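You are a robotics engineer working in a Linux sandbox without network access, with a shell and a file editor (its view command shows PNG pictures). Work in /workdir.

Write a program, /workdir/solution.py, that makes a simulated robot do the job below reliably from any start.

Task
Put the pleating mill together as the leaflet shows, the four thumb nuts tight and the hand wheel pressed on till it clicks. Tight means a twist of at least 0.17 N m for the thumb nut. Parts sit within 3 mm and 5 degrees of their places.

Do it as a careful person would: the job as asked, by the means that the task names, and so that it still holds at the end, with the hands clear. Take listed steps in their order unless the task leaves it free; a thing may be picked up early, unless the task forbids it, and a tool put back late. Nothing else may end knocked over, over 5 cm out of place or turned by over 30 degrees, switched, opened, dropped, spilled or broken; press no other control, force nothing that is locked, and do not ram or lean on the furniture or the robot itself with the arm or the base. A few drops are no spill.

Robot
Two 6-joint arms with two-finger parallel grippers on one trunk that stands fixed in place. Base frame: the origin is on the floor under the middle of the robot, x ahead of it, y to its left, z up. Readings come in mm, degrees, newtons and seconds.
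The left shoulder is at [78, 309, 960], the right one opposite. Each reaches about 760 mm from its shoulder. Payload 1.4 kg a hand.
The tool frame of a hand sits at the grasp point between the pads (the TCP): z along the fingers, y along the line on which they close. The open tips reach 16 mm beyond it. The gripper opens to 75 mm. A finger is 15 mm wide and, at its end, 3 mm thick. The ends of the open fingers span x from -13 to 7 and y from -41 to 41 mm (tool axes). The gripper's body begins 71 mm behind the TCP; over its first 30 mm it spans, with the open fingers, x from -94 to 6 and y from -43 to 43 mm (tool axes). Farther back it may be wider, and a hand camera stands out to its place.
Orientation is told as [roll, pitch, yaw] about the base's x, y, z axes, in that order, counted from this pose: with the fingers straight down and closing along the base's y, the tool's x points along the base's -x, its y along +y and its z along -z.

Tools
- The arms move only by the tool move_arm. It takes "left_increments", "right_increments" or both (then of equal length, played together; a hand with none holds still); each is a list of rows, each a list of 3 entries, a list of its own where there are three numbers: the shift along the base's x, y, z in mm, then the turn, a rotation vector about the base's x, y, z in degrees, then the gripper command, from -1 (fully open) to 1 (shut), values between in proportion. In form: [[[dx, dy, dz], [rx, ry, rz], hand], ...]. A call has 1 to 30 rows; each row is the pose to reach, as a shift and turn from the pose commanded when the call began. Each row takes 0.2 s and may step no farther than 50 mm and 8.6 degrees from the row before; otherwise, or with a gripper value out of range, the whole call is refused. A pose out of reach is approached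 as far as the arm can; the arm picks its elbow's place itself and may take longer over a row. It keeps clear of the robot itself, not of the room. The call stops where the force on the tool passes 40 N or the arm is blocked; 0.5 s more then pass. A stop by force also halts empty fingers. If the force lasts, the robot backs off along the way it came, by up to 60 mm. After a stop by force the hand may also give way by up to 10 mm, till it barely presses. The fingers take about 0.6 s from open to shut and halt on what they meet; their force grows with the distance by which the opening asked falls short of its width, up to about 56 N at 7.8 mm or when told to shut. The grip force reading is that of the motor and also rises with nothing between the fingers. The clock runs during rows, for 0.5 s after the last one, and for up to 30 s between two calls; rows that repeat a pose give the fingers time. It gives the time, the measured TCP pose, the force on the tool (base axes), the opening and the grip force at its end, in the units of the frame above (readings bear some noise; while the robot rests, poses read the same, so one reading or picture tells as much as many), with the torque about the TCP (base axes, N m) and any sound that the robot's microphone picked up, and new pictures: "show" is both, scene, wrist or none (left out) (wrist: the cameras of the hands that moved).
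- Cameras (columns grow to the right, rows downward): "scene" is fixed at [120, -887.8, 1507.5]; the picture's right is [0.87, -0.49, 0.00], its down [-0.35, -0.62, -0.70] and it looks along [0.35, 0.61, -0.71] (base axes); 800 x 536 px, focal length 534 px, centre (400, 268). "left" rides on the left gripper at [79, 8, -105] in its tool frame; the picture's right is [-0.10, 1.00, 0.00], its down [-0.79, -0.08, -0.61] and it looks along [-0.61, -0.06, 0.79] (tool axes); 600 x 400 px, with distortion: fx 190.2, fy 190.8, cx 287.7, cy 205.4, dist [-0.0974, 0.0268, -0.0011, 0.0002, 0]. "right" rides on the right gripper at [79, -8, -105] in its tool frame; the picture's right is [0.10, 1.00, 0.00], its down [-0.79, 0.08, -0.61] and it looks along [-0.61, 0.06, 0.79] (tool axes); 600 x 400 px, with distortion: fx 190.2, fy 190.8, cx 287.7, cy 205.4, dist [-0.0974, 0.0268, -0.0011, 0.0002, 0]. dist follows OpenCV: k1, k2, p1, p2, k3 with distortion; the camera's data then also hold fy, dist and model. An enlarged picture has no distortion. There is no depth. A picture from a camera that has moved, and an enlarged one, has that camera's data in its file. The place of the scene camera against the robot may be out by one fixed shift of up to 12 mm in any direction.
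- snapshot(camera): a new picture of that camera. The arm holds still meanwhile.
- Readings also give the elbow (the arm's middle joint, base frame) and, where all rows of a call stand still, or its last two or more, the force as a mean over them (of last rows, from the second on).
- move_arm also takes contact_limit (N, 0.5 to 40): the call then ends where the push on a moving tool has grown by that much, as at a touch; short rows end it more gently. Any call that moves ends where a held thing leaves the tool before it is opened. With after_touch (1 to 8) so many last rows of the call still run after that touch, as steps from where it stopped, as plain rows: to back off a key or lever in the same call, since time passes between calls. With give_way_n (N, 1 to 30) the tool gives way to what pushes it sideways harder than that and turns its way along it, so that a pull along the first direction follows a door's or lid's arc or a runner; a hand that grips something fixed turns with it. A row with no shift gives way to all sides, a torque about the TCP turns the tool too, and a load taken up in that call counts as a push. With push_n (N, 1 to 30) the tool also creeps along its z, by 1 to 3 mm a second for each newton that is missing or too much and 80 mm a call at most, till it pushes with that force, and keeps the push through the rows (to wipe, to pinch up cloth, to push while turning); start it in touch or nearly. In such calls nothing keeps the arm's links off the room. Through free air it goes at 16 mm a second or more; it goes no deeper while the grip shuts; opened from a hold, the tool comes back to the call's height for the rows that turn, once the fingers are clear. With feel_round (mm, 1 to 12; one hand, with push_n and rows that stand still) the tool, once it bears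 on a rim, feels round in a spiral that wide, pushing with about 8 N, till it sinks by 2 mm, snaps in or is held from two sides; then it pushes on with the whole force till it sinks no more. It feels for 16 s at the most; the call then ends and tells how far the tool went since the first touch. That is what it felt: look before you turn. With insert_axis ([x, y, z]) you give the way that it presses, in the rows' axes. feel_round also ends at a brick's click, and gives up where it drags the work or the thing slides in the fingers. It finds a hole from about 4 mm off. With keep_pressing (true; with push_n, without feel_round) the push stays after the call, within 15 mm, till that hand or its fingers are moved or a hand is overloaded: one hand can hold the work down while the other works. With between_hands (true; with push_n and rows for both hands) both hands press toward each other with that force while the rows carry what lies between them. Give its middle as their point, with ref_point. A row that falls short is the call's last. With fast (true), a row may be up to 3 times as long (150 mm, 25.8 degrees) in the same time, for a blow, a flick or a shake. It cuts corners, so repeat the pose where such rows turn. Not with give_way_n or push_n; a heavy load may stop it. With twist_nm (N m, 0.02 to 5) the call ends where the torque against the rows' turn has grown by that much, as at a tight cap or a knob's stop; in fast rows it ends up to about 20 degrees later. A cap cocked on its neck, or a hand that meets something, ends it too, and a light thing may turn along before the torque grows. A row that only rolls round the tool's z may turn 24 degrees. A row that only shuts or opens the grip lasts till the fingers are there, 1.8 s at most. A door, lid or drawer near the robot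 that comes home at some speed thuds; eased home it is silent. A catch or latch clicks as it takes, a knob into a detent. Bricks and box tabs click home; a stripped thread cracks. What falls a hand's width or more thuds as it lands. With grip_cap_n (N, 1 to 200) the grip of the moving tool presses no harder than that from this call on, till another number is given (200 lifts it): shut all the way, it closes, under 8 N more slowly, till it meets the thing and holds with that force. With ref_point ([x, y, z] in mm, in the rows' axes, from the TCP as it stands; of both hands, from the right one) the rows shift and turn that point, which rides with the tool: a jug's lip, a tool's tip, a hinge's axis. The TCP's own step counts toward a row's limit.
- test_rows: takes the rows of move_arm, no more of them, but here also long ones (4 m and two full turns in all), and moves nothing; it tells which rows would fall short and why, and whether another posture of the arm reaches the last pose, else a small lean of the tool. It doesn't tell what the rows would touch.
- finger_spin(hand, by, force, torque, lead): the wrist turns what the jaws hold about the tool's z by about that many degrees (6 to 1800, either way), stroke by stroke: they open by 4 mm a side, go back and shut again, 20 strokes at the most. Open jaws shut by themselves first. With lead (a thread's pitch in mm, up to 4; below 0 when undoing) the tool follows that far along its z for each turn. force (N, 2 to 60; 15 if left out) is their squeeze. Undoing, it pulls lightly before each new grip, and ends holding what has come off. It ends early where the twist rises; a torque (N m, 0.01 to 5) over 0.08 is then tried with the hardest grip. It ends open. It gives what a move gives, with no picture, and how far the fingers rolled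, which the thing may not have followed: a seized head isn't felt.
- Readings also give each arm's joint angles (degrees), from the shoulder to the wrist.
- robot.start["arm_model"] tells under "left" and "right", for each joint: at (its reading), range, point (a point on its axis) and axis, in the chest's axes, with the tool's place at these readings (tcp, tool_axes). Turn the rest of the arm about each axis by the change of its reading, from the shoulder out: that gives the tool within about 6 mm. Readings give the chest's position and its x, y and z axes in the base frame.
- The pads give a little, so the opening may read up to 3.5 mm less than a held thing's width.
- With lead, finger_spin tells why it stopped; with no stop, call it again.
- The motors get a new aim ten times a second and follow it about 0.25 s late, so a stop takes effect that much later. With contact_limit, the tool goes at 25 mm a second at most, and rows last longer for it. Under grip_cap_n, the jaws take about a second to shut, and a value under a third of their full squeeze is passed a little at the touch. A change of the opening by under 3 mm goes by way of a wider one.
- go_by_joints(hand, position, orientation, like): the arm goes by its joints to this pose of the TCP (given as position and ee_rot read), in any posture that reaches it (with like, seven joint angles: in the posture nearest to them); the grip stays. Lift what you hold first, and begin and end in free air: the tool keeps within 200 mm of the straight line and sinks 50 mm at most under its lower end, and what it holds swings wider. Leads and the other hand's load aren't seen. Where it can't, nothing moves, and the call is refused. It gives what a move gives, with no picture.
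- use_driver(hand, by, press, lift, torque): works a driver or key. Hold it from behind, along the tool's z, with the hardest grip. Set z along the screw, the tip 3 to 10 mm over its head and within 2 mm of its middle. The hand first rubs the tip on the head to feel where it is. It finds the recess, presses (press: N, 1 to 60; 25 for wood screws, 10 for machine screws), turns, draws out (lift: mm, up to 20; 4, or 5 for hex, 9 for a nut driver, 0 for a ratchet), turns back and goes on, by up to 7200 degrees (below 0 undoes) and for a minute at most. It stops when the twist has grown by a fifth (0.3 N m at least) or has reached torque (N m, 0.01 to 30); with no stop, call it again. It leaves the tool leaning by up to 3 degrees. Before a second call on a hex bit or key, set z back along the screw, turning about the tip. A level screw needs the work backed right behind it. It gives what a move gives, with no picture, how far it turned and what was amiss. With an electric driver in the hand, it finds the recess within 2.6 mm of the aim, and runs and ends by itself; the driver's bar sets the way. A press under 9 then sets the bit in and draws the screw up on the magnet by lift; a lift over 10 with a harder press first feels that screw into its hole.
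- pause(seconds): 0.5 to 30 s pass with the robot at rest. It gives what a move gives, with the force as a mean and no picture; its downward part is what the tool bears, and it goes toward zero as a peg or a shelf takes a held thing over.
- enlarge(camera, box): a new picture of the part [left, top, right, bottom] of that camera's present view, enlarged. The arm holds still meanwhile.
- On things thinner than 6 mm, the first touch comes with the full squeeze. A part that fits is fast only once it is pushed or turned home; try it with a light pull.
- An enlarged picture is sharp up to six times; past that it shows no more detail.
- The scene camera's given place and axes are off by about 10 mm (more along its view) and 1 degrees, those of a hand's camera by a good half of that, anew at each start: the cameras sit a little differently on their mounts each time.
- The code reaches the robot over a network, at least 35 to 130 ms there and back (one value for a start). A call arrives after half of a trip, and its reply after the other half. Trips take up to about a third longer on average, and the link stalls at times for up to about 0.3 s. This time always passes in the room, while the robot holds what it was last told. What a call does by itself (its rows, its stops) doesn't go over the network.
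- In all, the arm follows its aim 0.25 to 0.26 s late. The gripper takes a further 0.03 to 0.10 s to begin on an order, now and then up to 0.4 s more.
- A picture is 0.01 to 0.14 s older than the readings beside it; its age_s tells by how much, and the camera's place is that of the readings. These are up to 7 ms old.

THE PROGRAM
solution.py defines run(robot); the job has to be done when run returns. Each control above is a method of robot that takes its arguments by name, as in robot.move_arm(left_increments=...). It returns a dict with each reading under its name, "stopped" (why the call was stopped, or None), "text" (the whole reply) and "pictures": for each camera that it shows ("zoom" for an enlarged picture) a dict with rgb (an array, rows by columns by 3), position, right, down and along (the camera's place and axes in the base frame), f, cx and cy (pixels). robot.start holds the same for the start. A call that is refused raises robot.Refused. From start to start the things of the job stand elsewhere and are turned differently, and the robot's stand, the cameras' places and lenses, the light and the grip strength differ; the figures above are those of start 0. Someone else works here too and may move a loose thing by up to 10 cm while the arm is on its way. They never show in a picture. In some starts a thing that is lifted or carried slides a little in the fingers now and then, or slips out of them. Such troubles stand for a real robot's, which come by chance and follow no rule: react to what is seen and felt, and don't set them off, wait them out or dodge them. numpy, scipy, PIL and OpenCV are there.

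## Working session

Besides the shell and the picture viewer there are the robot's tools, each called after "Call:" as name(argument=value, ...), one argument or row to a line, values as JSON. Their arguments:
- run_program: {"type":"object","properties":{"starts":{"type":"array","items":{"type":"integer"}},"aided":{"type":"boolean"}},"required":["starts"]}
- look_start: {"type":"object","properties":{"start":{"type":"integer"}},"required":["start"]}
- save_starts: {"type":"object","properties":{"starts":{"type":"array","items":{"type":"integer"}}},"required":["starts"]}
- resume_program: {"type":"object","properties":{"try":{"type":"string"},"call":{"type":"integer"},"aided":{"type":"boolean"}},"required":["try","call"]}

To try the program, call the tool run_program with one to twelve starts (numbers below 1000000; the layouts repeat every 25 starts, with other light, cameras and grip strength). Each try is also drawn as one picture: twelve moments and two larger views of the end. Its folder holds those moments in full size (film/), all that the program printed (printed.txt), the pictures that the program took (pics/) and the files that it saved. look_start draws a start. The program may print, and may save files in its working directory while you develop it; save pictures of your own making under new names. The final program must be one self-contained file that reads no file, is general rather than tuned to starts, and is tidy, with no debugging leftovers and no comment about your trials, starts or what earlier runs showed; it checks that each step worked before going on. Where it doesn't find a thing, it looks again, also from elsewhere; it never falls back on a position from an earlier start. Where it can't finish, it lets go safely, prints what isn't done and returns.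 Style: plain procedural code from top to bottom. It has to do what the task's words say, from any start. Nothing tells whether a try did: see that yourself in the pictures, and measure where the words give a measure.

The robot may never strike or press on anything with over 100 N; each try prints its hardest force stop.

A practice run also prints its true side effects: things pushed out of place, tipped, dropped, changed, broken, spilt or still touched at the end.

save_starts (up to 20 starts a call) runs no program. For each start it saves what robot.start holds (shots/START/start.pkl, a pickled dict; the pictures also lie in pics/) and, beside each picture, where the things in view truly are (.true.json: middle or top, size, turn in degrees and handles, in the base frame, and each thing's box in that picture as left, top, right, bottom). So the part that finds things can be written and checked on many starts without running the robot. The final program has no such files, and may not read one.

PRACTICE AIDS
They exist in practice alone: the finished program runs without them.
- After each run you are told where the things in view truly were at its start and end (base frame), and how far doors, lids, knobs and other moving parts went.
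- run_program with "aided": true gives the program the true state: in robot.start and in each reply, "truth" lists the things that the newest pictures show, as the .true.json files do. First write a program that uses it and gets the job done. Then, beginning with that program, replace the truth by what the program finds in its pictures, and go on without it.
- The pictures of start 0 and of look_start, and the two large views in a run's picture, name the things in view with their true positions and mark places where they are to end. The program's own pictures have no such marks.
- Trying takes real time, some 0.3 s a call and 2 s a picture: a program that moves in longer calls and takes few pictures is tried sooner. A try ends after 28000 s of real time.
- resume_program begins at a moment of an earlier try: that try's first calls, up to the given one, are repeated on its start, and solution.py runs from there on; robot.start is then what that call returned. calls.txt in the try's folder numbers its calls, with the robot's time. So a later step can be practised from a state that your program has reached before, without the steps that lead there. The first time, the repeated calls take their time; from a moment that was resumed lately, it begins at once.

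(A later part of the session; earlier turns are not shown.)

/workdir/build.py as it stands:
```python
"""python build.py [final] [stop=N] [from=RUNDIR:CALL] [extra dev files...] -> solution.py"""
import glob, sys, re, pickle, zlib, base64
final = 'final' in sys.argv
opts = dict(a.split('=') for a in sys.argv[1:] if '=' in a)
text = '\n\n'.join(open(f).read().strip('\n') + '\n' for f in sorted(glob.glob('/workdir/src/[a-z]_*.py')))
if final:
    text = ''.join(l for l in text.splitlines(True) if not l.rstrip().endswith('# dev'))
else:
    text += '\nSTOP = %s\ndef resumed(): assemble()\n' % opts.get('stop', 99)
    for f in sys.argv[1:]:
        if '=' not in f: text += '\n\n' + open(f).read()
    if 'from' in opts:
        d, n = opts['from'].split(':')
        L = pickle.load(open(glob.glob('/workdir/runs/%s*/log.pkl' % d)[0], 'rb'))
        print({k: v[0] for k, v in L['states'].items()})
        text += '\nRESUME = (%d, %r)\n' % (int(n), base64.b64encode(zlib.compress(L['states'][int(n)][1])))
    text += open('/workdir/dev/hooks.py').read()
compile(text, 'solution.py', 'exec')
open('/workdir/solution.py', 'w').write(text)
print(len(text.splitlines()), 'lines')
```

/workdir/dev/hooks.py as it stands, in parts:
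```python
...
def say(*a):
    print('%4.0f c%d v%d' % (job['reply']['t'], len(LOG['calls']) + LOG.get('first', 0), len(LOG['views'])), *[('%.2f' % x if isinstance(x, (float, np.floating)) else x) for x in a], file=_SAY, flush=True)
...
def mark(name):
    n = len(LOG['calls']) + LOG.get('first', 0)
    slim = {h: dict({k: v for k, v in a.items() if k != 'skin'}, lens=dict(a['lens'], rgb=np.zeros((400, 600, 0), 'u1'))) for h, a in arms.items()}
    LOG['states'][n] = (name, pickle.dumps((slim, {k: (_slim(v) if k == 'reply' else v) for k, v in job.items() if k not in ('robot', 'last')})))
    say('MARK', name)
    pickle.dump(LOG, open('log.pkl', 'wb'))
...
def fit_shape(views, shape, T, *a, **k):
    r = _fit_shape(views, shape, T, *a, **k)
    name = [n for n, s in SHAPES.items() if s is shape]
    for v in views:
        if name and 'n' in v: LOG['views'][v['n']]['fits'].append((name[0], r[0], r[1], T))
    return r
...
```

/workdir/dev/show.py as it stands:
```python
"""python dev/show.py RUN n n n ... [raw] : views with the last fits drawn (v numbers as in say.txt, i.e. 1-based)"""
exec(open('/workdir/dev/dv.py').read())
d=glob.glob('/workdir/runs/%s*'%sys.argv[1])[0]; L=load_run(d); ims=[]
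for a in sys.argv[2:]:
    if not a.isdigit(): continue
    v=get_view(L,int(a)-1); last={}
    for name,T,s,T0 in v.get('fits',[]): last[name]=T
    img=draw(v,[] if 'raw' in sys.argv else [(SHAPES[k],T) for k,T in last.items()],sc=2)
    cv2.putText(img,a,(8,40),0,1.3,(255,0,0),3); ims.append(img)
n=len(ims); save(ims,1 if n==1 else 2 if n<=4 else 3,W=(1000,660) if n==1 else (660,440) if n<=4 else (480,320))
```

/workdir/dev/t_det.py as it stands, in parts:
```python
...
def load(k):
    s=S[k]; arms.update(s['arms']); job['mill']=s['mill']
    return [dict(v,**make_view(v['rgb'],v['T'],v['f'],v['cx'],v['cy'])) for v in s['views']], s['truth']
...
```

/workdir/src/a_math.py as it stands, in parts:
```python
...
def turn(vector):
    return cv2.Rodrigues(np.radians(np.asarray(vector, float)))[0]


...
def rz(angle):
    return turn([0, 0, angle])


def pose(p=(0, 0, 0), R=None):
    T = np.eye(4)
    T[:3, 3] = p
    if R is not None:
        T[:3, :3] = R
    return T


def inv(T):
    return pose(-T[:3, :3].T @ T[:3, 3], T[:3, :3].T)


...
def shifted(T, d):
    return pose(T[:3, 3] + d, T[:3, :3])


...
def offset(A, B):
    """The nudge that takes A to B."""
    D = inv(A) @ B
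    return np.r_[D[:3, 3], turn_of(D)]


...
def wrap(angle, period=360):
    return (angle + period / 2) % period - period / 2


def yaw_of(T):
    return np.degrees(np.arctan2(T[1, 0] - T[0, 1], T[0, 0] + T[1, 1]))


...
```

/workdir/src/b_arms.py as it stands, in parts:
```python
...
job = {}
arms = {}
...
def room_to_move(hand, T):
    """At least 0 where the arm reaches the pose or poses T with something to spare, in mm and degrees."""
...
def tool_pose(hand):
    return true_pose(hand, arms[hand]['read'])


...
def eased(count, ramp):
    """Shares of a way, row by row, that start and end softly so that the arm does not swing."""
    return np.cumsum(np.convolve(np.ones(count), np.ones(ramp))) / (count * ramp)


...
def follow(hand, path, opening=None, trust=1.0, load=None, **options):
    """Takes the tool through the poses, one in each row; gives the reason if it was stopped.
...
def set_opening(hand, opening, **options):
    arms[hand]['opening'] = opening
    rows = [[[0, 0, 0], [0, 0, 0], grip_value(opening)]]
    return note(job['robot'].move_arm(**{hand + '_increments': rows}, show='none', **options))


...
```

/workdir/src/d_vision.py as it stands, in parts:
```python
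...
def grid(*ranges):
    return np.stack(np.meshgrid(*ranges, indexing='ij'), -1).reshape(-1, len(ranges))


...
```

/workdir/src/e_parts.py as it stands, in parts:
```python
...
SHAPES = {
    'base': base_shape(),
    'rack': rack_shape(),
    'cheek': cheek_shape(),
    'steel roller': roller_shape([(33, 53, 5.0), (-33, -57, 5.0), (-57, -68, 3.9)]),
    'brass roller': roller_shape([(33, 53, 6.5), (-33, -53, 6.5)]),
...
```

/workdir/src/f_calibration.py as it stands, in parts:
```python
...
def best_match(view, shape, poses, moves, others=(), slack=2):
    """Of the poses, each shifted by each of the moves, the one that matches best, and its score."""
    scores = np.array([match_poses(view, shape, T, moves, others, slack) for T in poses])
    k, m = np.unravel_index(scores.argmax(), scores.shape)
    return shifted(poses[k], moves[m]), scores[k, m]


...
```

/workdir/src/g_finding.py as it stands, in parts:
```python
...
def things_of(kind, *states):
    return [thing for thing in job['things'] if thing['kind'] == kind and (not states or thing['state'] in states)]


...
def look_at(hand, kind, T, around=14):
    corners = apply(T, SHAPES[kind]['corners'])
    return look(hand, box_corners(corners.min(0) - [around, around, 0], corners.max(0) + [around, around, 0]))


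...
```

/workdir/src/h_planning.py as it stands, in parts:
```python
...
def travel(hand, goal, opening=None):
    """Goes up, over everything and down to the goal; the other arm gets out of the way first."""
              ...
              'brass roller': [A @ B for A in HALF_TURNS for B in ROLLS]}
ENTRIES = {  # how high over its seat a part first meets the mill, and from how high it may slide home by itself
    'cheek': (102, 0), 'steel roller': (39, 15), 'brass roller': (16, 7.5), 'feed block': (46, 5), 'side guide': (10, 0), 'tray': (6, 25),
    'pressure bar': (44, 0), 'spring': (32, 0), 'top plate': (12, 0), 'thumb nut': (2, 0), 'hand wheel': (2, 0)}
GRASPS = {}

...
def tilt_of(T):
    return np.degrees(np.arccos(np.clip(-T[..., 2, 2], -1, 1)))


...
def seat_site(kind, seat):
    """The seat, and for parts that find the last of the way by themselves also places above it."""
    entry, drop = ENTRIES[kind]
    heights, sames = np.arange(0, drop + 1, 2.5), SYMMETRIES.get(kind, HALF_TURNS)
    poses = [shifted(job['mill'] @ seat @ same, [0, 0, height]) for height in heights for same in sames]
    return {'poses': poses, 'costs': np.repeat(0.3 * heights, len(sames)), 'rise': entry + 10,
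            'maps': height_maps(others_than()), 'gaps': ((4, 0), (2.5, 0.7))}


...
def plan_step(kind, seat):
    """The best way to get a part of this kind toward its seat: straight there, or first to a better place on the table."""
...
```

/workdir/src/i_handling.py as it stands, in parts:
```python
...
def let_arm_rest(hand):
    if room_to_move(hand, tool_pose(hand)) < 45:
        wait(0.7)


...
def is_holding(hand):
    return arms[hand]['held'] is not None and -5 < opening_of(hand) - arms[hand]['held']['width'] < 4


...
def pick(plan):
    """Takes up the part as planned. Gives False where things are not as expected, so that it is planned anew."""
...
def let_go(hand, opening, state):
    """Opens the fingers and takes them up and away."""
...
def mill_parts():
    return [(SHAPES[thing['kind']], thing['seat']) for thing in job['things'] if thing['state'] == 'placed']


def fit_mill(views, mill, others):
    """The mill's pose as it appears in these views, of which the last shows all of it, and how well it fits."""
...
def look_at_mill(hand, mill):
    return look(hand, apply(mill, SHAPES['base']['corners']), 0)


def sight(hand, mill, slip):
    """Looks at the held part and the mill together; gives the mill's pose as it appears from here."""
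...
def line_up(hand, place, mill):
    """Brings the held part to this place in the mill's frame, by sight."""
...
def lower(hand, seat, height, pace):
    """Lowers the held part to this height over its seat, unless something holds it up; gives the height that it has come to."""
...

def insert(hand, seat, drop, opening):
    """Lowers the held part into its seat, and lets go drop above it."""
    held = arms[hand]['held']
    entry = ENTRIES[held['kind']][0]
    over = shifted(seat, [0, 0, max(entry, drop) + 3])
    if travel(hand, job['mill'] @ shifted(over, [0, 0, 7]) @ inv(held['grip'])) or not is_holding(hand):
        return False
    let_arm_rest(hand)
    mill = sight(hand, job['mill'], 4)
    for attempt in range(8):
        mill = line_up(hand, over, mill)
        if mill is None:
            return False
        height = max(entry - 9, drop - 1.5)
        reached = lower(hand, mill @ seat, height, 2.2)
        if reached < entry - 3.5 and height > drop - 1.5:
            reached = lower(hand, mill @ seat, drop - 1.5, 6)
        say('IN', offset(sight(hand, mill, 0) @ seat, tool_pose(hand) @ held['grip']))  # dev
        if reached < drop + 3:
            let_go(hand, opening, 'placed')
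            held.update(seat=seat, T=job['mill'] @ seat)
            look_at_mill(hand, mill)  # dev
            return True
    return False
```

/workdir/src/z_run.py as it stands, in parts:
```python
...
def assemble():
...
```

View /workdir/pics/m.png

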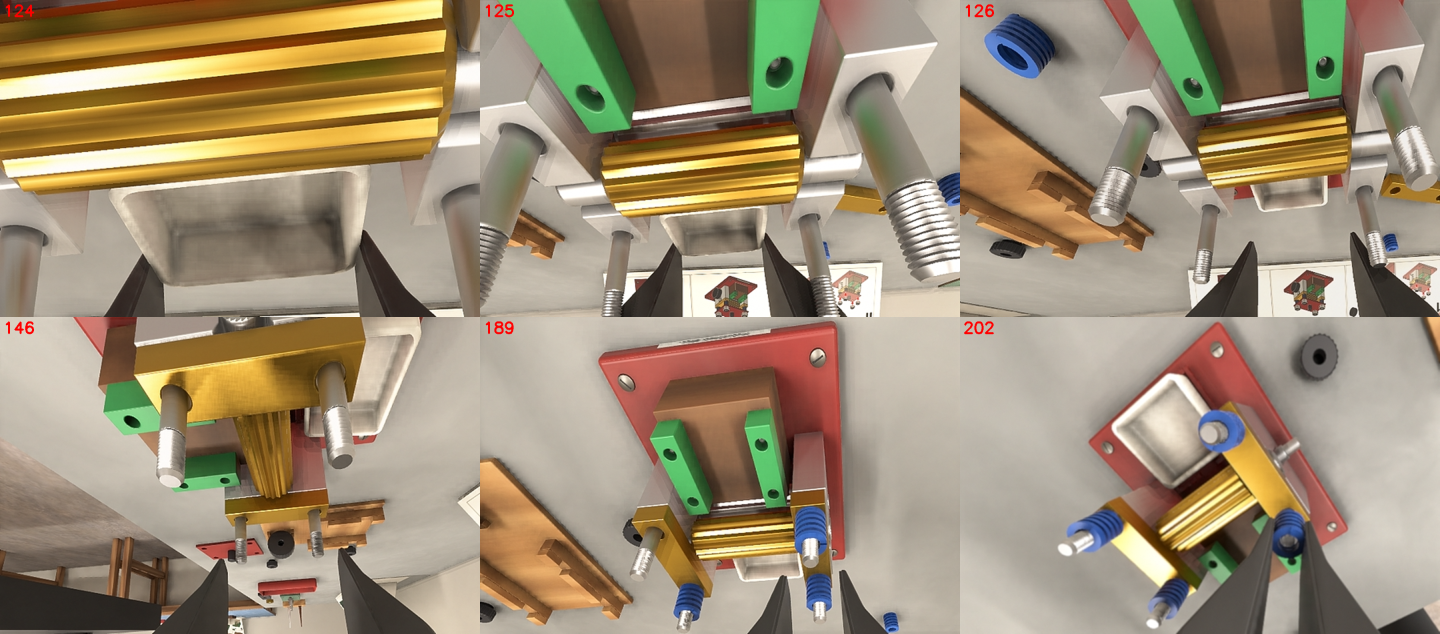

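```bash
cd /workdir
python - <<'E'
import re
p='/workdir/src/i_handling.py'; s=open(p).read()
i=s.index('def insert(')
s=s[:i]+'''def rock_down(hand, seat, height):
    """Rocks the held part a little while pushing it down; gives the height that it has come to."""
    grip, (weight, point), T = arms[hand]['held']['grip'], arms[hand]['load'], tool_pose(hand)
    part = T @ grip
    leans = [2.5 * np.array([np.cos(angle), np.sin(angle), 0]) for angle in np.radians(np.arange(0, 720, 60))] + [np.zeros(3)] * 2
    follow(hand, [pose(part[:3, 3] + [0, 0, z], turn(lean) @ part[:3, :3]) @ inv(grip)
                  for lean, z in zip(leans, np.linspace(0, seat[2, 3] + height - part[2, 3], len(leans)))], load=(weight + [0, 0, 2], point))
    follow(hand, [tool_pose(hand)] * 2, load=(weight, point))
    say('rocked', offset(seat, tool_pose(hand) @ grip))  # dev
    return (tool_pose(hand) @ grip)[2, 3] - seat[2, 3]


def place_in_mill(hand, thing, seat, mill):
    """Looks how a part that was let go lies against its seat; gives the offset and how well the picture bears that out."""
    kind, shape = thing['kind'], SHAPES[thing['kind']]
    views = [look_at(hand, kind, mill @ seat), look_at_mill(hand, mill)]
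    mill = fit_mill(views, mill, [(shape, mill @ seat)])
    others = [(SHAPES['base'], mill)] + [(other, mill @ place) for other, place in mill_parts()]
    T, _ = best_match(views[0], shape, [mill @ seat], grid([0], [0], np.arange(-2, ENTRIES[kind][0] + 3, 0.7)), others, 3)
    T, share, count = fit_shape(views[:1], shape, T, [0.3, 0.3, 3, 0.5, 0.5, 0.3], others, (6, 5, 4, 3, 2, 2))
    say('SITS', kind, offset(mill @ seat, T), share, count)  # dev
    return offset(mill @ seat, T), share


def insert(hand, seat, drop, opening):
    """Lowers the held part into its seat, and lets go drop above it."""
    held = arms[hand]['held']
    entry, _, guided = ENTRIES[held['kind']]
    over = shifted(seat, [0, 0, max(entry, drop) + 3])
    if travel(hand, job['mill'] @ shifted(over, [0, 0, 7]) @ inv(held['grip'])) or not is_holding(hand):
        return False
    let_arm_rest(hand)
    mill = sight(hand, job['mill'], 4)
    for attempt in range(8):
        mill = line_up(hand, over, mill)
        if mill is None:
            return False
        height = max(entry - 9, drop - 1.5)
        reached = lower(hand, mill @ seat, height, 2.2)
        if reached < entry - 3.5 and height > drop - 1.5:
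            reached = lower(hand, mill @ seat, drop - 1.5, 6)
        if max(drop + 4, guided) < reached < entry - 3.5:
            reached = rock_down(hand, mill @ seat, drop - 1.5)
        if reached < max(drop + 4, guided):
            let_go(hand, opening, 'held')
            place_in_mill(hand, held, seat, mill)
            held.update(seat=seat, T=job['mill'] @ seat, state='placed')
            return True
    return False
'''
open(p,'w').write(s)
p='/workdir/src/h_planning.py'; s=open(p).read()
i=s.index('ENTRIES = {'); j=s.index('GRASPS = {}')
s=s[:i]+'''ENTRIES = {  # heights over its seat: where a part first meets the mill, where it may be let go, where it is safely guided
    'cheek': (102, 0, 20), 'steel roller': (39, 15, 20), 'brass roller': (16, 7.5, 11), 'feed block': (46, 5, 15), 'side guide': (10, 0, 5),
    'tray': (6, 25, 0), 'pressure bar': (44, 0, 15), 'spring': (32, 0, 22), 'top plate': (12, 0, 5), 'thumb nut': (2, 0, 0),
    'hand wheel': (2, 0, 0)}
'''+s[j:]
s=s.replace("entry, drop = ENTRIES[kind]","entry, drop, _ = ENTRIES[kind]")
open(p,'w').write(s)
E
cat > dev/x_a.py <<'E'
def resumed():
    assemble()
    hand='right'
    if job['done']<15: return
    seat=pose((-26,-43,100))
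    plan=plan_step('thumb nut', seat)
    say('PLAN', plan['hand'], plan['direct'], plan['cost'], plan['width'], plan['grasp'][:3, 3], [(T[:3, 3], round(tilt_of(T))) for T in plan['tools']], plan['openings'])
    for t in things_of('thumb nut'): say('nut', t['T'][:3,3])
    mark('end')
E
python build.py from=022_start29:484 stop=15 dev/x_a.py; cat dev/t_kin5.py | grep -n 'MILL *=' 
```

```text
{69: 'cheek', 97: 'cheek', 130: 'steel roller', 161: 'brass roller', 185: 'feed block', 211: 'side guide', 242: 'side guide', 266: 'tray', 314: 'pressure bar', 342: 'pressure bar', 371: 'spring', 397: 'spring', 453: 'spring', 484: 'spring'}
1876 lines
2:MILL={1:(505.5,-180),4:(505.5,20),7:(505.5,-80),10:(505.5,-80),11:(555.5,-130),0:(555.5,-180),2:(505.5,-180),3:(505.5,-80),5:(505.5,-130),6:(505.5,-80),8:(505.5,-80)}
```

Call:
resume_program(
  try="022_start29",
  call=484,
)

```text
start 29: the program ran to its end; ended at 985 s after 90 calls; force stops 0; side effects: none; picture: runs/023_start29/film.png
truly, at the start (base frame, mm): steel roller middle [559.0, -219.0, 743.0], turned 6.0 degrees; brass roller middle [616.0, -211.0, 745.0], turned 1.0 degrees; slotted cheek middle [430.0, 259.0, 749.0], turned -82.0 degrees; pressure bar middle [433.0, 182.0, 726.0], turned 129.0 degrees; side guide middle [487.0, 322.0, 728.0], turned -118.0 degrees; slotted cheek middle [360.0, 14.0, 749.0], turned 106.0 degrees; pressure bar middle [610.0, 137.0, 726.0], turned 160.0 degrees; side guide middle [536.0, 205.0, 728.0], turned 15.0 degrees; feed block middle [596.0, 384.0, 738.0], turned 58.0 degrees; catch tray middle [644.0, -71.0, 731.0], turned 102.0 degrees; top plate middle [397.0, -276.0, 732.0], turned -177.0 degrees; die spring middle [436.0, 413.0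, 730.0], turned -149.0 degrees; die spring middle [473.0, -93.0, 730.0], turned 159.0 degrees; die spring middle [708.0, 136.0, 730.0], turned -22.0 degrees; die spring middle [603.0, 205.0, 730.0], turned 70.0 degrees; hand wheel middle [496.0, -212.0, 747.0], turned 112.0 degrees
truly, at the end (base frame, mm): steel roller middle [506.0, 13.0, 756.0], turned 0.0 degrees; brass roller middle [506.0, 19.0, 782.0], turned 180.0 degrees; slotted cheek middle [505.0, -24.0, 761.0], turned -90.0 degrees; pressure bar middle [505.0, 62.0, 795.0], turned 90.0 degrees; side guide middle [461.0, 43.0, 776.0], turned -90.0 degrees; slotted cheek middle [506.0, 63.0, 761.0], turned 90.0 degrees; pressure bar middle [506.0, -24.0, 795.0], turned 90.0 degrees; side guide middle [461.0, -3.0, 776.0], turned 90.0 degrees; feed block middle [461.0, 20.0, 750.0], turned 90.0 degrees; catch tray middle [558.0, 19.0, 746.0], turned 90.0 degrees; top plate middle [506.0, 19.0, 834.0], turned -90.0 degrees; die spring middle [532.0, 63.0, 811.0], turned -80.0 degrees; die spring middle [531.0, -23.0, 811.0], turned 121.0 degrees; die spring middle [480.0, -23.0, 811.0], turned 98.0 degrees; die spring middle [494.0, 60.0, 809.0], turned 96.0 degrees; hand wheel middle [497.0, -212.0, 747.0], turned 1.0 degrees
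wall 1319 cpu 20 views 28
```

```bash
cd /workdir; grep -v ' down \| mill \| held ' runs/023_start29/say.txt | cut -c1-220 | tail -32;  python dev/show.py 023_start29 12 13 14 27 28 26
```

```text
 887 c516 v9 candidate spring [372.17 -66.17 720.05] 0.70
 887 c517 v10 confirm spring [372.31 -66.72 720.13] -0.00 0.48 [0.48 1.   1.  ]
 887 c517 v10 PLAN spring right True 5.23 15.00 [ 1.12  0.   21.46] [(array([372.86, -67.68, 741.59]), 4, 44), (array([479.93, -21.97, 822.46]), 4, 28)] [np.float64(35.0), np.float64(23.0)]
 893 c520 v11 recheck spring [-1.    4.23  0.2   0.01  0.02  0.  ] 0.63 [0.63 1.   1.  ]
 898 c523 v12 recheck spring [ 1.12 -0.99  0.14 -0.   -0.01 -0.  ] 0.49 [0.49 1.   1.  ]
 902 c525 v12 at grasp [ 0.37 -1.06  0.56  0.12  0.15  0.1 ] [0.1, -0.6, 0.5]
 903 c526 v12 shut 13.70 50.90
 905 c527 v12 lifted [ 0.79 -0.42 28.05]
 918 c536 v17 line up [-0.64  1.26  1.2   0.04 -0.13  0.23] 1.43
 934 c543 v17 lower 23.00 [ 0.97  0.09 25.65  0.02 -0.01 -0.38] [0.0, 0.3, 0.8]
 936 c544 v17 lower -1.50 [ 0.56  0.54 -0.42 -0.06  0.05 -0.39] [0.7, 1.5, 0.8]
 937 c545 v17 opened [-0.29  0.2   0.3 ]
 939 c548 v19 SITS spring [ 0.01 -0.02 -2.08 -0.03  0.03  0.  ] 0.40 54
 939 c548 v19 MARK top plate
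 939 c548 v19 PLAN top plate right True 5.50 15.00 [-2.26 -3.91 23.63] [(array([ 389.41, -277.92,  741.07]), 28, 63), (array([504.61,  16.35, 844.63]), 28, 39)] [np.float64(35.0), np.float64(23.0)]
 948 c550 v20 recheck top plate [ 3.72 -2.38  0.78  0.14  0.07 -0.01] 0.77 [0.77 1.   1.  ]
 951 c552 v21 recheck top plate [-0.94 -0.01  0.03  0.11 -0.02 -0.15] 0.73 [0.73 0.98 1.  ]
 953 c553 v21 at grasp [ 1.08 -0.77 -0.42  0.24 -0.15  0.04] [-0.3, -0.6, 1.7]
 954 c554 v21 shut 14.90 51.30
 956 c555 v21 lifted [ 0.21  0.88 26.02]
 966 c563 v26 line up [-1.93  2.74 -0.62 -0.05 -0.28  0.09] 3.43
 980 c569 v26 lower 3.00 [ 0.19  0.05  4.5   0.14 -0.18 -0.21] [0.1, -0.2, 0.0]
 981 c570 v26 lower -1.50 [ 0.6  -0.27 -0.5   0.13 -0.18 -0.31] [6.8, 5.8, 1.4]
 982 c571 v26 opened [-0.38  0.38 -0.41]
 984 c574 v28 SITS top plate [ 0.71 -0.14 -0.51 -0.02  0.18  0.03] 0.67 277
 984 c574 v28 MARK thumb nut
 984 c574 v28 PLAN right True 5.90 23.20 [ 0.33  0.   20.65] [(array([ 459.11, -374.1 ,  740.79]), 12), (array([480.53, -22.48, 851.65]), 12)] [np.float64(43.2), np.float64(31.2)]
 984 c574 v28 nut [ 627.24 -325.82  720.01]
 984 c574 v28 nut [534.61 -87.52 720.27]
 984 c574 v28 nut [ 458.95 -373.82  720.14]
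 984 c574 v28 nut [332.33  67.25 720.13]
 984 c574 v28 MARK end
```

View /workdir/pics/m.png

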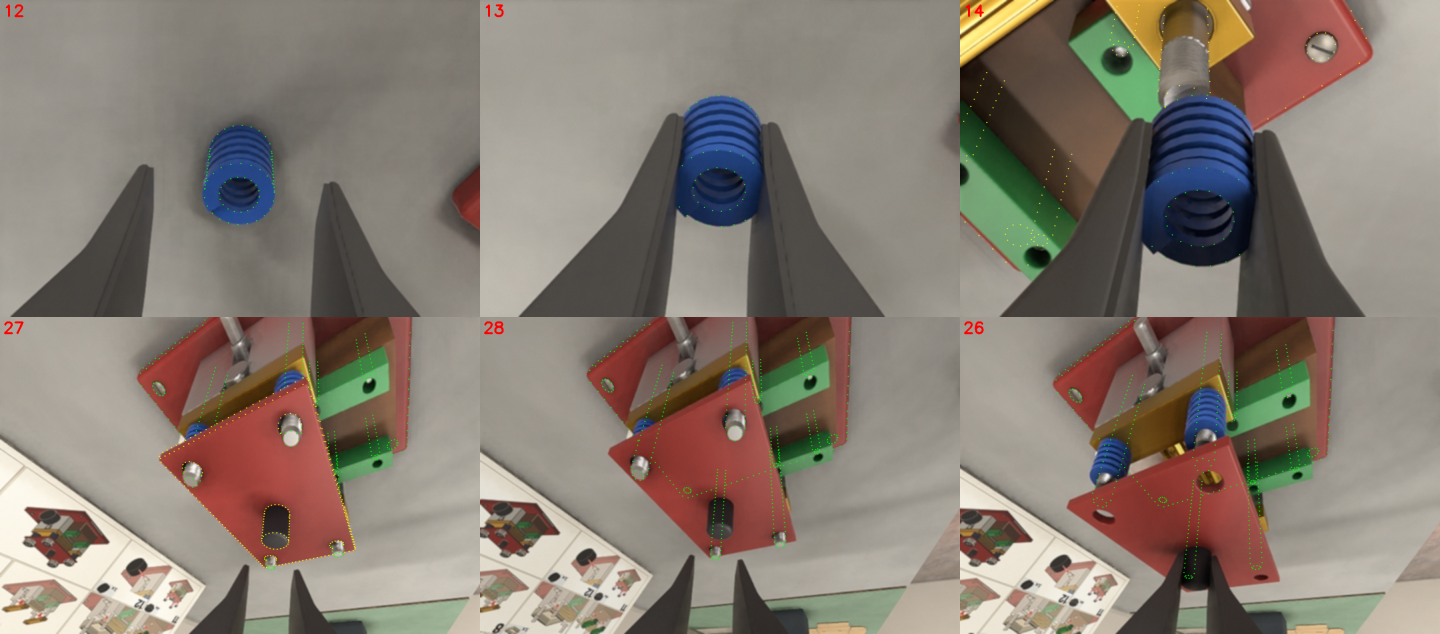

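```bash
cd /workdir; grep -v ' down \| mill \| held ' runs/023_start29/say.txt | cut -c1-180 | head -16; grep -n 'PLAN spring\| IN \|lower' runs/022_start29/say.txt | awk -F' c' '{split($2,a," "); if (a[1]>=371 && a[1]<=484) print}' | cut -c1-200; python dev/show.py 023_start29 4 5 6 18 19 22 raw
```

```text
 824 c484 v0 MARK spring
 824 c484 v0 PLAN spring left False 11.37 15.00 [ 8.89  0.   18.71] [(array([693.9 , 130.57, 738.71]), 48, 24), (array([324.9 , -79.41, 738.71]), 48, 88)] [np.float64(35.0), np.flo
 828 c487 v1 recheck spring [ 2.6   9.54  0.1   0.01 -0.04  0.  ] 0.72 [0.72 1.   1.  ]
 830 c489 v2 recheck spring [-0.37  0.81 -0.51 -0.07 -0.07 -0.  ] 0.57 [0.57 1.   1.  ]
 844 c495 v2 at grasp [3.75 0.9  0.77 0.14 0.53 0.07] [-10.9, 2.7, 3.5]
 845 c496 v2 shut 13.90 50.60
 847 c497 v2 lifted [-0.92  0.57 23.96]
 860 c503 v4 put [-5.1   2.59 -2.86 -0.15 -0.5   0.41]
 861 c504 v4 opened [-1.41  0.9  -0.29]
 864 c505 v4 PLAN spring right True 5.23 15.00 [ 1.12  0.   21.46] [(array([325.17, -88.78, 741.46]), 4, 94), (array([479.93, -21.97, 822.46]), 4, 28)] [np.float64(35.0), np.float6
 874 c508 v5 recheck spring [13.01 -1.52  0.   -0.    0.    0.  ] 0.00 [0. 1. 0.]
 874 c508 v5 forget spring [324.88 -89.85 720.  ]
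 887 c516 v9 candidate spring [372.17 -66.17 720.05] 0.70
 887 c517 v10 confirm spring [372.31 -66.72 720.13] -0.00 0.48 [0.48 1.   1.  ]
 887 c517 v10 PLAN spring right True 5.23 15.00 [ 1.12  0.   21.46] [(array([372.86, -67.68, 741.59]), 4, 44), (array([479.93, -21.97, 822.46]), 4, 28)] [np.float64(35.0), np.float
 893 c520 v11 recheck spring [-1.    4.23  0.2   0.01  0.02  0.  ] 0.63 [0.63 1.   1.  ]
347: 646 c371 v146 PLAN spring left True 5.93 15.00 [-3.51  0.   22.62] [(array([436.3 , 415.9 , 742.78]), 24, 46), (array([529.46,  63.21, 823.62]), 24, 47)] [np.float64(35.0), np.float64(23.0)]
365: 682 c391 v153 lower 23.00 [ 0.13  0.46 23.21  0.03 -0.09 -0.26] [-3.2, 1.4, 0.0]
366: 684 c392 v153 lower -1.50 [ 0.78  0.21 -0.7  -0.14 -0.21 -0.34] [3.9, -2.0, 1.5]
369: 684 c394 v155 IN [ 1.16  0.85 -0.79 -0.21 -0.31 -0.46]
372: 688 c397 v156 PLAN spring right True 6.20 15.00 [-4.51  0.   22.13] [(array([468.59, -98.44, 742.38]), 28, 125), (array([528.27, -22.79, 823.13]), 28, 41)] [np.float64(35.0), np.float64(23.0)]
390: 725 c417 v163 lower 23.00 [ 3.73  1.06 31.73  0.19 -0.71 -0.02] [1.2, 2.3, 2.2]
393: 725 c419 v165 IN [ 3.73  0.94 32.5   0.26 -0.73  0.02]
400: 735 c425 v167 lower 23.00 [ 0.59  0.5  30.9   0.42  0.22 -0.07] [5.1, 3.8, 5.8]
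404: 737 c429 v170 IN [-0.03  0.03 28.33  0.56  0.37 -0.03]
414: 754 c438 v172 lower 23.00 [ 4.7   2.01 31.67  0.58 -1.01 -0.03] [1.8, 0.6, 4.0]
417: 754 c440 v174 IN [ 4.95  1.78 32.42  0.59 -1.07 -0.11]
425: 766 c447 v176 lower 23.00 [-0.08 -0.15 26.58  0.34  0.3   0.42] [-0.3, 0.0, 0.9]
426: 767 c448 v176 lower -1.50 [-0.47  0.35  2.4   0.34  0.4   0.42] [2.1, 1.5, 2.0]
429: 767 c450 v178 IN [-0.37 -0.09  2.88  0.44  0.35  0.46]
432: 772 c453 v179 PLAN spring left True 5.75 15.00 [-2.47  0.   23.04] [(array([599.11, 207.32, 743.71]), 20, 26), (array([478.49,  63.32, 824.04]), 20, 74)] [np.float64(35.0), np.float64(23.0)]
454: 818 c478 v186 lower 23.00 [-1.02  0.74 24.66 -0.36  0.04 -0.11] [-0.3, 0.3, 2.0]
455: 819 c479 v186 lower -1.50 [-1.76  0.28  1.45 -0.4   0.34 -0.21] [-1.6, 0.6, 2.2]
458: 819 c481 v188 IN [-1.9   0.74  1.69 -0.54  0.32 -0.15]
461: 824 c484 v189 PLAN spring left False 11.37 15.00 [ 8.89  0.   18.71] [(array([693.9 , 130.57, 738.71]), 48, 24), (array([324.9 , -79.41, 738.71]), 48, 88)] [np.float64(35.0), np.float64(27.0)]
```

View /workdir/pics/m.png

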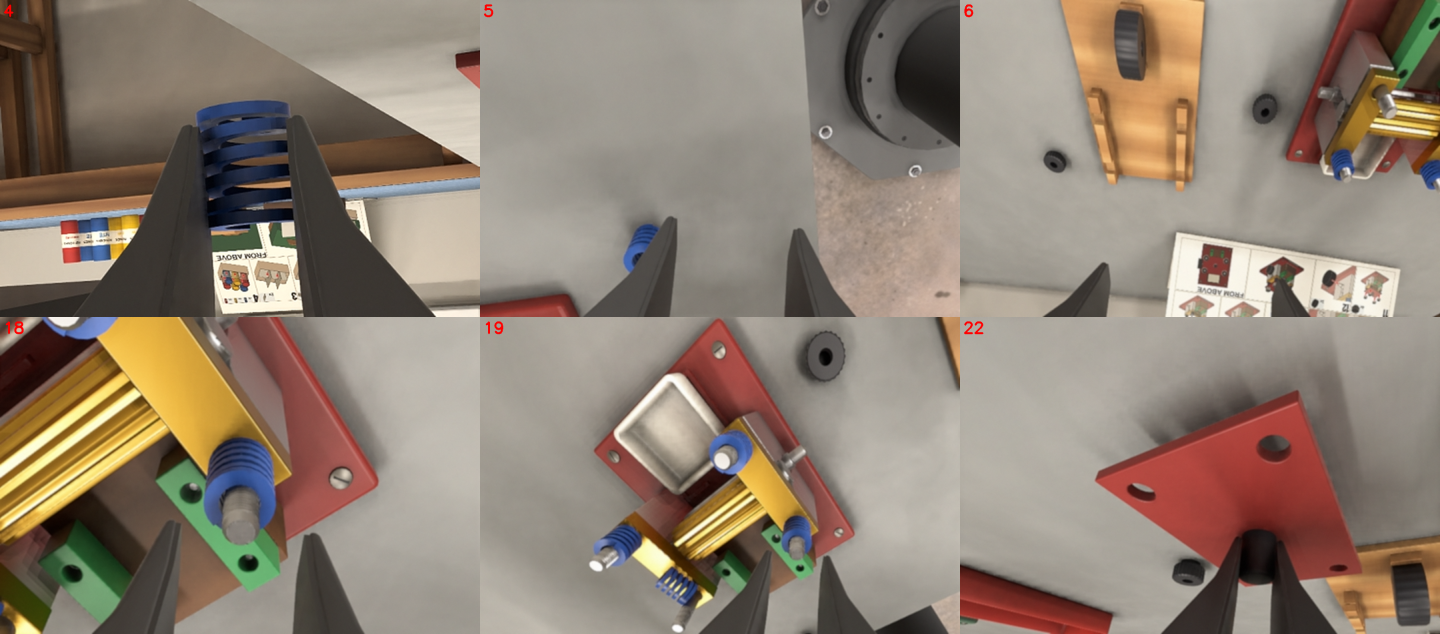

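```bash
cd /workdir
cat > dev/x_b.py <<'E'
def turn_range(hand, nut, grasp, least=8):
    yaws = np.arange(0, 360, 4.0)
    good = room_to_move(hand, np.array([nut @ pose(R=rz(yaw)) @ grasp for yaw in yaws])) >= least
    runs = [np.argmin(np.r_[np.roll(good, -k), False]) for k in range(len(yaws))]
    k = int(np.argmax(runs))
    return yaws[k], yaws[k] + 4.0 * (runs[k] - 1)

def arc(nut, grasp, a, b, sink=0):
    return [shifted(nut @ pose(R=rz(a + (b - a) * s)) @ grasp, [0, 0, -sink * s]) for s in eased(int(abs(b - a) / 8) + 1, 3)]

def nut_height(hand, mill, seat):
    T = mill @ seat
    views = [look_at(hand, 'thumb nut', T, 10), look_at_mill(hand, mill)]
    mill = fit_mill(views, mill, [(SHAPES['thumb nut'], T)])
    others = [(other, mill @ place) for other, place in mill_parts()]
    T, _ = best_match(views[0], SHAPES['thumb nut'], [mill @ seat], grid([0], [0], np.arange(-9, 5, 0.5)), others, 3)
    T, share, count = fit_shape(views[:1], SHAPES['thumb nut'], T, [0.3, 0.3, 3, 0.5, 0.5, 0.3], others, (6, 5, 4, 3, 2, 2))
    say('NUT', offset(mill @ seat, T), share, count)
    return mill, offset(mill @ seat, T)[2]

def resumed():
    seat = pose((-26, -43, 100))
    plan = plan_step('thumb nut', seat)
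    hand = plan['hand']
    if not pick(plan): return
    held = arms[hand]['held']
    T = inv(job['mill']) @ plan['tools'][1] @ inv(plan['grasp'])
    held['grip'] = held['grip'] @ pose(R=T[:3, :3].T)
    over = shifted(seat, [0, 0, 5])
    travel(hand, job['mill'] @ shifted(over, [0, 0, 7]) @ inv(held['grip']))
    mill = sight(hand, job['mill'], 4)
    mill = line_up(hand, over, mill)
    lower(hand, mill @ seat, -9, 2.2)
    mill = sight(hand, mill, 0)
    say('ON', offset(mill @ seat, tool_pose(hand) @ held['grip']))
    grasp = inv(held['grip'])
    nut = pose((tool_pose(hand) @ held['grip'])[:3, 3])
    a, b = turn_range(hand, nut, grasp)
    a, b = wrap(a + (b - a) / 2) - (b - a) / 2, wrap(a + (b - a) / 2) + (b - a) / 2
    say('range', a, b)
    def report(tag, yaw):
        r = job['reply']
        say(tag, offset(nut @ pose(R=rz(yaw)), tool_pose(hand) @ inv(grasp)), r[hand + '_force'], r[hand + '_wrist_torque'], r[hand + '_grip_width'], r[hand + '_grasp_force'])
    follow(hand, arc(shifted(nut, [0, 0, -6]), grasp, 0, b), trust=0); report('back', b)
    follow(hand, arc(shifted(nut, [0, 0, -6]), grasp, b, a), trust=0); report('first', a)
    mill = sight(hand, mill, 0)
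    say('ON', offset(mill @ seat, tool_pose(hand) @ held['grip']))
    follow(hand, [nut @ pose(R=rz(a)) @ grasp] * 2, trust=0)
    arms[hand]['held'] = None
    set_opening(hand, 36); report('open', a)
    arms[hand]['told'] = None
    for k in range(26):
        follow(hand, arc(nut, grasp, a, b), 36); report('ready', b)
        if k < 3 or k % 3 == 0:
            mill, z = nut_height(hand, mill, seat)
            nut = pose((mill @ seat)[:3, 3] + [0, 0, z])
        follow(hand, [nut @ pose(R=rz(b)) @ grasp] * 2, trust=0)
        set_opening(hand, 20); report('shut', b)
        stopped = follow(hand, arc(shifted(nut, [0, 0, -3]), grasp, b, a), trust=0, twist_nm=0.3); report('turned', a)
        if stopped: say(job['reply']['text'])
        set_opening(hand, 36)
        arms[hand]['told'] = None
        if stopped:
            job['stops'] = job.get('stops', 0) + 1
            yaw = yaw_of(tool_pose(hand) @ inv(grasp))
            yaw = (a + b) / 2 + wrap(yaw - (a + b) / 2)
            follow(hand, arc(nut, grasp, yaw, a), 36)
            if job['stops'] > 3: break
    nut_height(hand, mill, seat)
    mark('end')
E
python build.py from=023_start29:574 dev/x_b.py
```

```text
{484: 'spring', 548: 'top plate', 574: 'end'}
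1937 lines
```

Call:
resume_program(
  try="023_start29",
  call=574,
)

```text
start 29: the program ran to its end; ended at 1070 s after 71 calls; force stops 0; side effects: none; picture: runs/024_start29/film.png
truly, at the start (base frame, mm): steel roller middle [559.0, -219.0, 743.0], turned 6.0 degrees; brass roller middle [616.0, -211.0, 745.0], turned 1.0 degrees; slotted cheek middle [430.0, 259.0, 749.0], turned -82.0 degrees; pressure bar middle [433.0, 182.0, 726.0], turned 129.0 degrees; side guide middle [487.0, 322.0, 728.0], turned -118.0 degrees; slotted cheek middle [360.0, 14.0, 749.0], turned 106.0 degrees; pressure bar middle [610.0, 137.0, 726.0], turned 160.0 degrees; side guide middle [536.0, 205.0, 728.0], turned 15.0 degrees; feed block middle [596.0, 384.0, 738.0], turned 58.0 degrees; catch tray middle [644.0, -71.0, 731.0], turned 102.0 degrees; top plate middle [397.0, -276.0, 732.0], turned -177.0 degrees; die spring middle [436.0, 413.0, 730.0], turned -149.0 degrees; die spring middle [473.0, -93.0, 730.0], turned 159.0 degrees; die spring middle [708.0, 136.0, 730.0], turned -22.0 degrees; die spring middle [603.0, 205.0, 730.0], turned 70.0 degrees; hand wheel middle [496.0, -212.0, 747.0], turned 112.0 degrees
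truly, at the end (base frame, mm): steel roller middle [506.0, 13.0, 756.0], turned 0.0 degrees; brass roller middle [506.0, 19.0, 782.0], turned 180.0 degrees; slotted cheek middle [505.0, -24.0, 761.0], turned -90.0 degrees; pressure bar middle [505.0, 62.0, 795.0], turned 90.0 degrees; side guide middle [461.0, 43.0, 776.0], turned -91.0 degrees; slotted cheek middle [506.0, 63.0, 761.0], turned 90.0 degrees; pressure bar middle [505.0, -24.0, 795.0], turned 90.0 degrees; side guide middle [461.0, -3.0, 776.0], turned 90.0 degrees; feed block middle [461.0, 20.0, 750.0], turned 90.0 degrees; catch tray middle [558.0, 19.0, 746.0], turned 90.0 degrees; top plate middle [504.0, 19.0, 831.0], turned -90.0 degrees; die spring middle [532.0, 63.0, 811.0], turned -80.0 degrees; die spring middle [531.0, -23.0, 812.0], turned 121.0 degrees; die spring middle [450.0, 26.0, 775.0], turned -7.0 degrees; die spring middle [494.0, 60.0, 809.0], turned 96.0 degrees; hand wheel middle [497.0, -212.0, 747.0], turned 1.0 degrees
wall 363 cpu 12 views 22
```

```bash
cd /workdir; grep -v ' down \| mill \| held ' runs/024_start29/say.txt | cut -c1-200 | tail -50;  python dev/show.py 024_start29 4 8 10 12 14 21 raw
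```

```text
left_force: [-0.5, -0.2, -0.3]
left_wrist_torque: [0.01, -0.02, -0.05]
left_grip_width: 26.7
left_grasp_force: 0.0
left_joint angles: [-20.0, 7.4, 0.0, 99.1, 67.3, 89.6, -4.4]
left_elbow: [110.0, 320.4, 1223.6]
right_position: [467.5, -10.5, 860.0]
right_ee_rot: [-3.6, 15.9, 158.9]
right_force: [-1.2, -3.0, -0.3]
right_wrist_torque: [0.16, -0.11, -0.06]
right_grip_width: 22.7
right_grasp_force: 14.5
right_joint angles: [44.0, 41.4, 0.0, 80.2, 48.2, 102.8, -116.5]
right_elbow: [199.2, -164.1, 1156.5]
right hand out of reach, approached as far as the arm can: row 1 (row 1: joint 6 at its end (1 is at the shoulder); short by 11.0 mm and 8.0 degrees)
right joints allow a turn about the tool's z of: [240.0, 0.0]
chest position: [0.0, -0.1, 960.2]
chest axes: [[1.0, 0.0, 0.0], [0.0, 1.0, 0.0], [0.0, 0.0, 1.0]]
1063 c635 v18 STOPPED out of reach
1064 c636 v18 STOPPED out of reach
1064 c636 v18 ready [   5.64   -4.17   -0.42   -1.19    0.34 -137.74] [-0.6, -1.0, 0.6] [0.02, -0.05, -0.11] 35.40 0.10
1064 c638 v20 NUT [ 0.18  0.2   0.21 -0.11  0.11  0.  ] 0.32 80
1066 c639 v20 STOPPED out of reach
1066 c640 v20 shut [   6.84   -0.03    0.27   -0.62    2.09 -137.59] [-4.5, -7.2, 0.6] [0.14, -0.01, 0.01] 22.30 14.10
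1067 c641 v20 STOPPED out of reach
1067 c641 v20 turned [   6.6     2.27    0.45   -0.93    1.71 -117.56] [-2.4, -4.1, 0.1] [0.08, -0.07, -0.06] 22.30 13.90
1067 c641 v20 t: 1067.4
left_position: [330.0, 400.7, 965.7]
left_ee_rot: [0.0, -6.2, 15.6]
left_force: [-0.2, 0.0, 0.3]
left_wrist_torque: [0.0, 0.01, -0.04]
left_grip_width: 26.7
left_grasp_force: 0.0
left_joint angles: [-20.0, 7.4, 0.0, 99.1, 67.3, 89.6, -4.4]
left_elbow: [110.0, 320.4, 1223.6]
right_position: [465.9, -9.8, 859.7]
right_ee_rot: [-3.2, 16.1, 159.3]
right_force: [-2.4, -4.1, 0.1]
right_wrist_torque: [0.08, -0.07, -0.06]
right_grip_width: 22.3
right_grasp_force: 13.9
right_joint angles: [44.3, 41.5, 0.0, 80.2, 48.4, 103.1, -116.5]
right_elbow: [199.3, -163.3, 1155.7]
right hand out of reach, approached as far as the arm can: row 1 (row 1: joint 6 at its end (1 is at the shoulder); short by 11.0 mm and 8.0 degrees)
right joints allow a turn about the tool's z of: [240.0, 0.0]
chest position: [0.0, -0.1, 960.2]
chest axes: [[1.0, 0.0, 0.0], [0.0, 1.0, 0.0], [0.0, 0.0, 1.0]]
1069 c643 v20 STOPPED out of reach
1069 c645 v22 NUT [ 0.    0.45  1.12 -0.23  0.03 -0.  ] 0.27 81
1069 c645 v22 MARK end
```

View /workdir/pics/m.png

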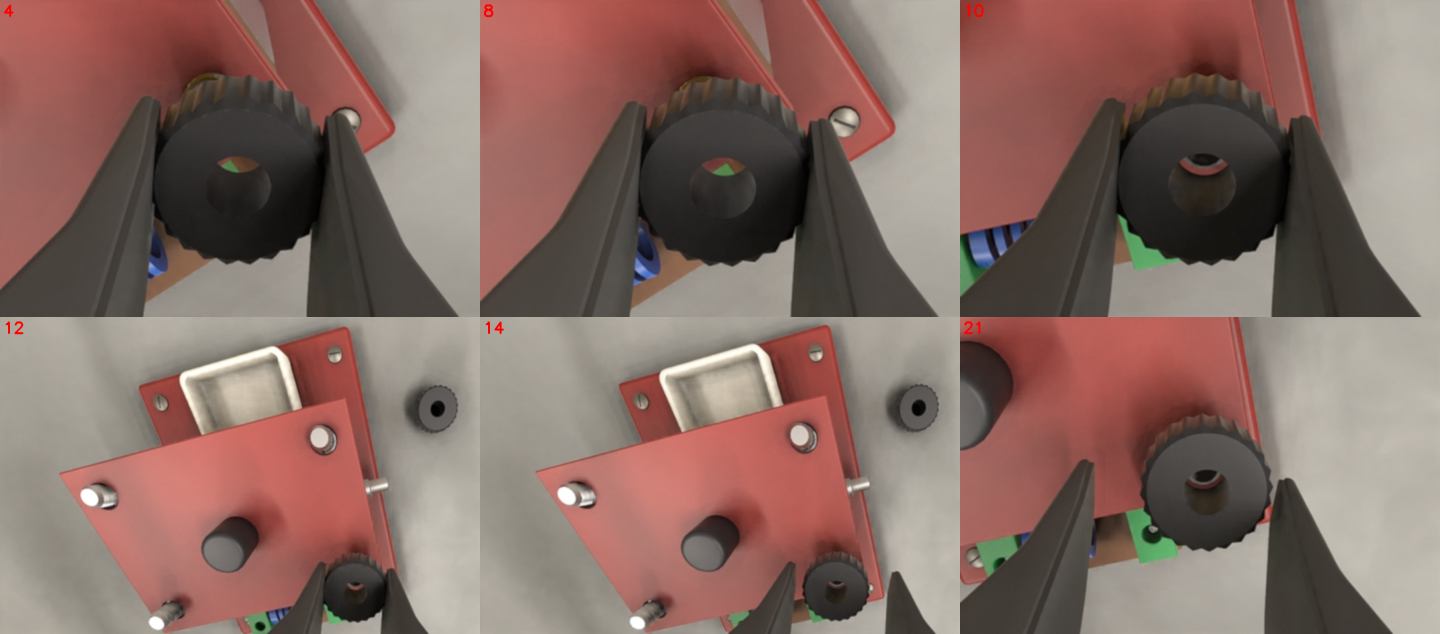

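```bash
cd /workdir; grep '^ *[0-9]* c[0-9]' runs/024_start29/say.txt | grep -v ' down \| mill \| held \| t: ' | cut -c1-200 | head -24; python - <<'E'
import pickle
L=pickle.load(open('/workdir/runs/024_start29/log.pkl','rb'))
for i,c in enumerate(L['calls']):
    if c[0]=='move_arm' and 16<i<34: print(574+i+1,len(c[1]['right_increments']),c[2]['right_joint angles'],c[2]['right_position'],[l for l in c[3].split('\n') if 'reach' in l or 'allow' in l])
E
```

```text
 992 c577 v1 recheck thumb nut [1.85 3.62 0.08 0.01 0.01 0.  ] 0.64 [0.64 1.   1.  ]
 997 c580 v2 recheck thumb nut [-0.24  0.45  0.07  0.01 -0.01 -0.  ] 0.38 [0.38 1.   1.  ]
 999 c581 v2 at grasp [-2.1   0.19 -0.31 -0.   -0.02  0.05] [-6.3, 2.2, 1.0]
1000 c582 v2 shut 22.70 51.10
1002 c583 v2 lifted [-1.57  1.16 27.75]
1020 c594 v7 line up [-1.55  0.56  2.51 -0.93 -0.55  0.35] 1.69
1036 c601 v7 lower -9.00 [-2.53 -1.37  2.82 -0.24  0.31 -0.15] [0.8, 3.6, 4.9]
1036 c603 v9 ON [-2.88 -1.52  3.66 -0.24  0.24 -0.14]
1036 c603 v9 range 140.00 160.00
1039 c604 v9 STOPPED out of reach
1039 c604 v9 back [  -1.78   -3.49    0.11   -1.83   -0.85 -138.76] [3.0, 3.4, 1.1] [-0.29, 0.23, -0.23] 22.50 51.40
1040 c605 v9 STOPPED out of reach
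1040 c605 v9 first [  -0.03   -3.98    0.04   -1.52   -0.96 -118.79] [1.6, 1.5, 1.6] [-0.14, 0.08, -0.17] 22.50 50.80
1040 c607 v11 drift 2.51
1042 c609 v12 ON [ 0.48  0.51  1.23  0.98  0.16 21.19]
1043 c610 v12 STOPPED out of reach
1044 c611 v12 open [   1.25   -1.49   -1.99   -0.99   -0.27 -118.68] [0.4, 1.3, 0.3] [-0.01, -0.06, -0.12] 36.40 0.00
1045 c612 v12 STOPPED out of reach
1045 c612 v12 ready [   0.66   -1.83   -2.09   -1.09   -0.1  -138.68] [0.8, 0.4, -0.1] [-0.01, -0.04, -0.12] 36.40 0.20
1045 c614 v14 NUT [ 0.08 -0.03  0.86  0.06  0.08 -0.  ] 0.27 81
1047 c615 v14 STOPPED out of reach
1048 c616 v14 shut [   1.89   -0.92    0.     -1.33   -0.67 -138.46] [3.1, 2.8, 1.4] [-0.03, 0.12, -0.06] 23.00 19.80
1049 c617 v14 STOPPED out of reach
1049 c617 v14 turned [   2.14   -0.12   -0.27   -1.09   -0.71 -118.48] [-0.4, -1.5, 0.1] [0.06, 0.01, -0.08] 23.00 19.60
592 8 [44.3, 49.7, 0.0, 63.9, 60.8, 103.9, -93.8] [471.7, -13.9, 864.5] ["right joints allow a turn about the tool's z of: [220.0, -20.0]"]
595 6 [43.9, 49.6, 0.0, 64.4, 59.7, 103.2, -93.8] [474.0, -13.4, 861.8] ["right joints allow a turn about the tool's z of: [220.0, -20.0]"]
596 8 [43.8, 49.9, 0.0, 63.6, 60.4, 103.1, -94.0] [475.1, -13.9, 863.2] ["right joints allow a turn about the tool's z of: [220.0, -20.0]"]
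597 8 [43.6, 49.5, 0.0, 64.4, 59.4, 102.9, -94.3] [476.6, -13.9, 862.9] ["right joints allow a turn about the tool's z of: [220.0, -20.0]"]
598 8 [43.8, 49.7, 0.0, 64.2, 61.0, 102.9, -93.5] [470.6, -16.5, 861.2] ["right joints allow a turn about the tool's z of: [220.0, -20.0]"]
599 8 [43.7, 49.7, 0.0, 64.5, 59.1, 103.1, -94.1] [476.4, -13.5, 861.2] ["right joints allow a turn about the tool's z of: [220.0, -20.0]"]
600 8 [43.7, 49.7, 0.0, 64.1, 61.0, 102.5, -93.8] [471.4, -16.2, 861.1] ["right joints allow a turn about the tool's z of: [220.0, -20.0]"]
601 6 [43.8, 49.5, 0.0, 64.9, 60.1, 102.8, -93.7] [471.2, -16.0, 859.8] ["right joints allow a turn about the tool's z of: [220.0, -20.0]"]
604 23 [43.0, 40.4, 0.0, 81.7, 45.9, 102.2, -116.6] [474.1, -14.5, 862.5] ['right hand out of reach, approached as far as the arm can: row 5 (row 5: joint 6 at its end (1 is at the shoulder); short by 4.0 mm and 8.0 degrees)', "right joints allow a turn about the tool's z of: [240.0, 0.0]"]
605 21 [43.0, 40.4, 0.0, 81.7, 45.8, 102.2, -116.6] [473.8, -14.1, 862.4] ['right hand out of reach, approached as far as the arm can: row 1 (row 1: joint 6 at its end (1 is at the shoulder); short by 10.0 mm and 8.0 degrees)', "right joints allow a turn about the tool's z of: [240.0, 0.0]"]
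```

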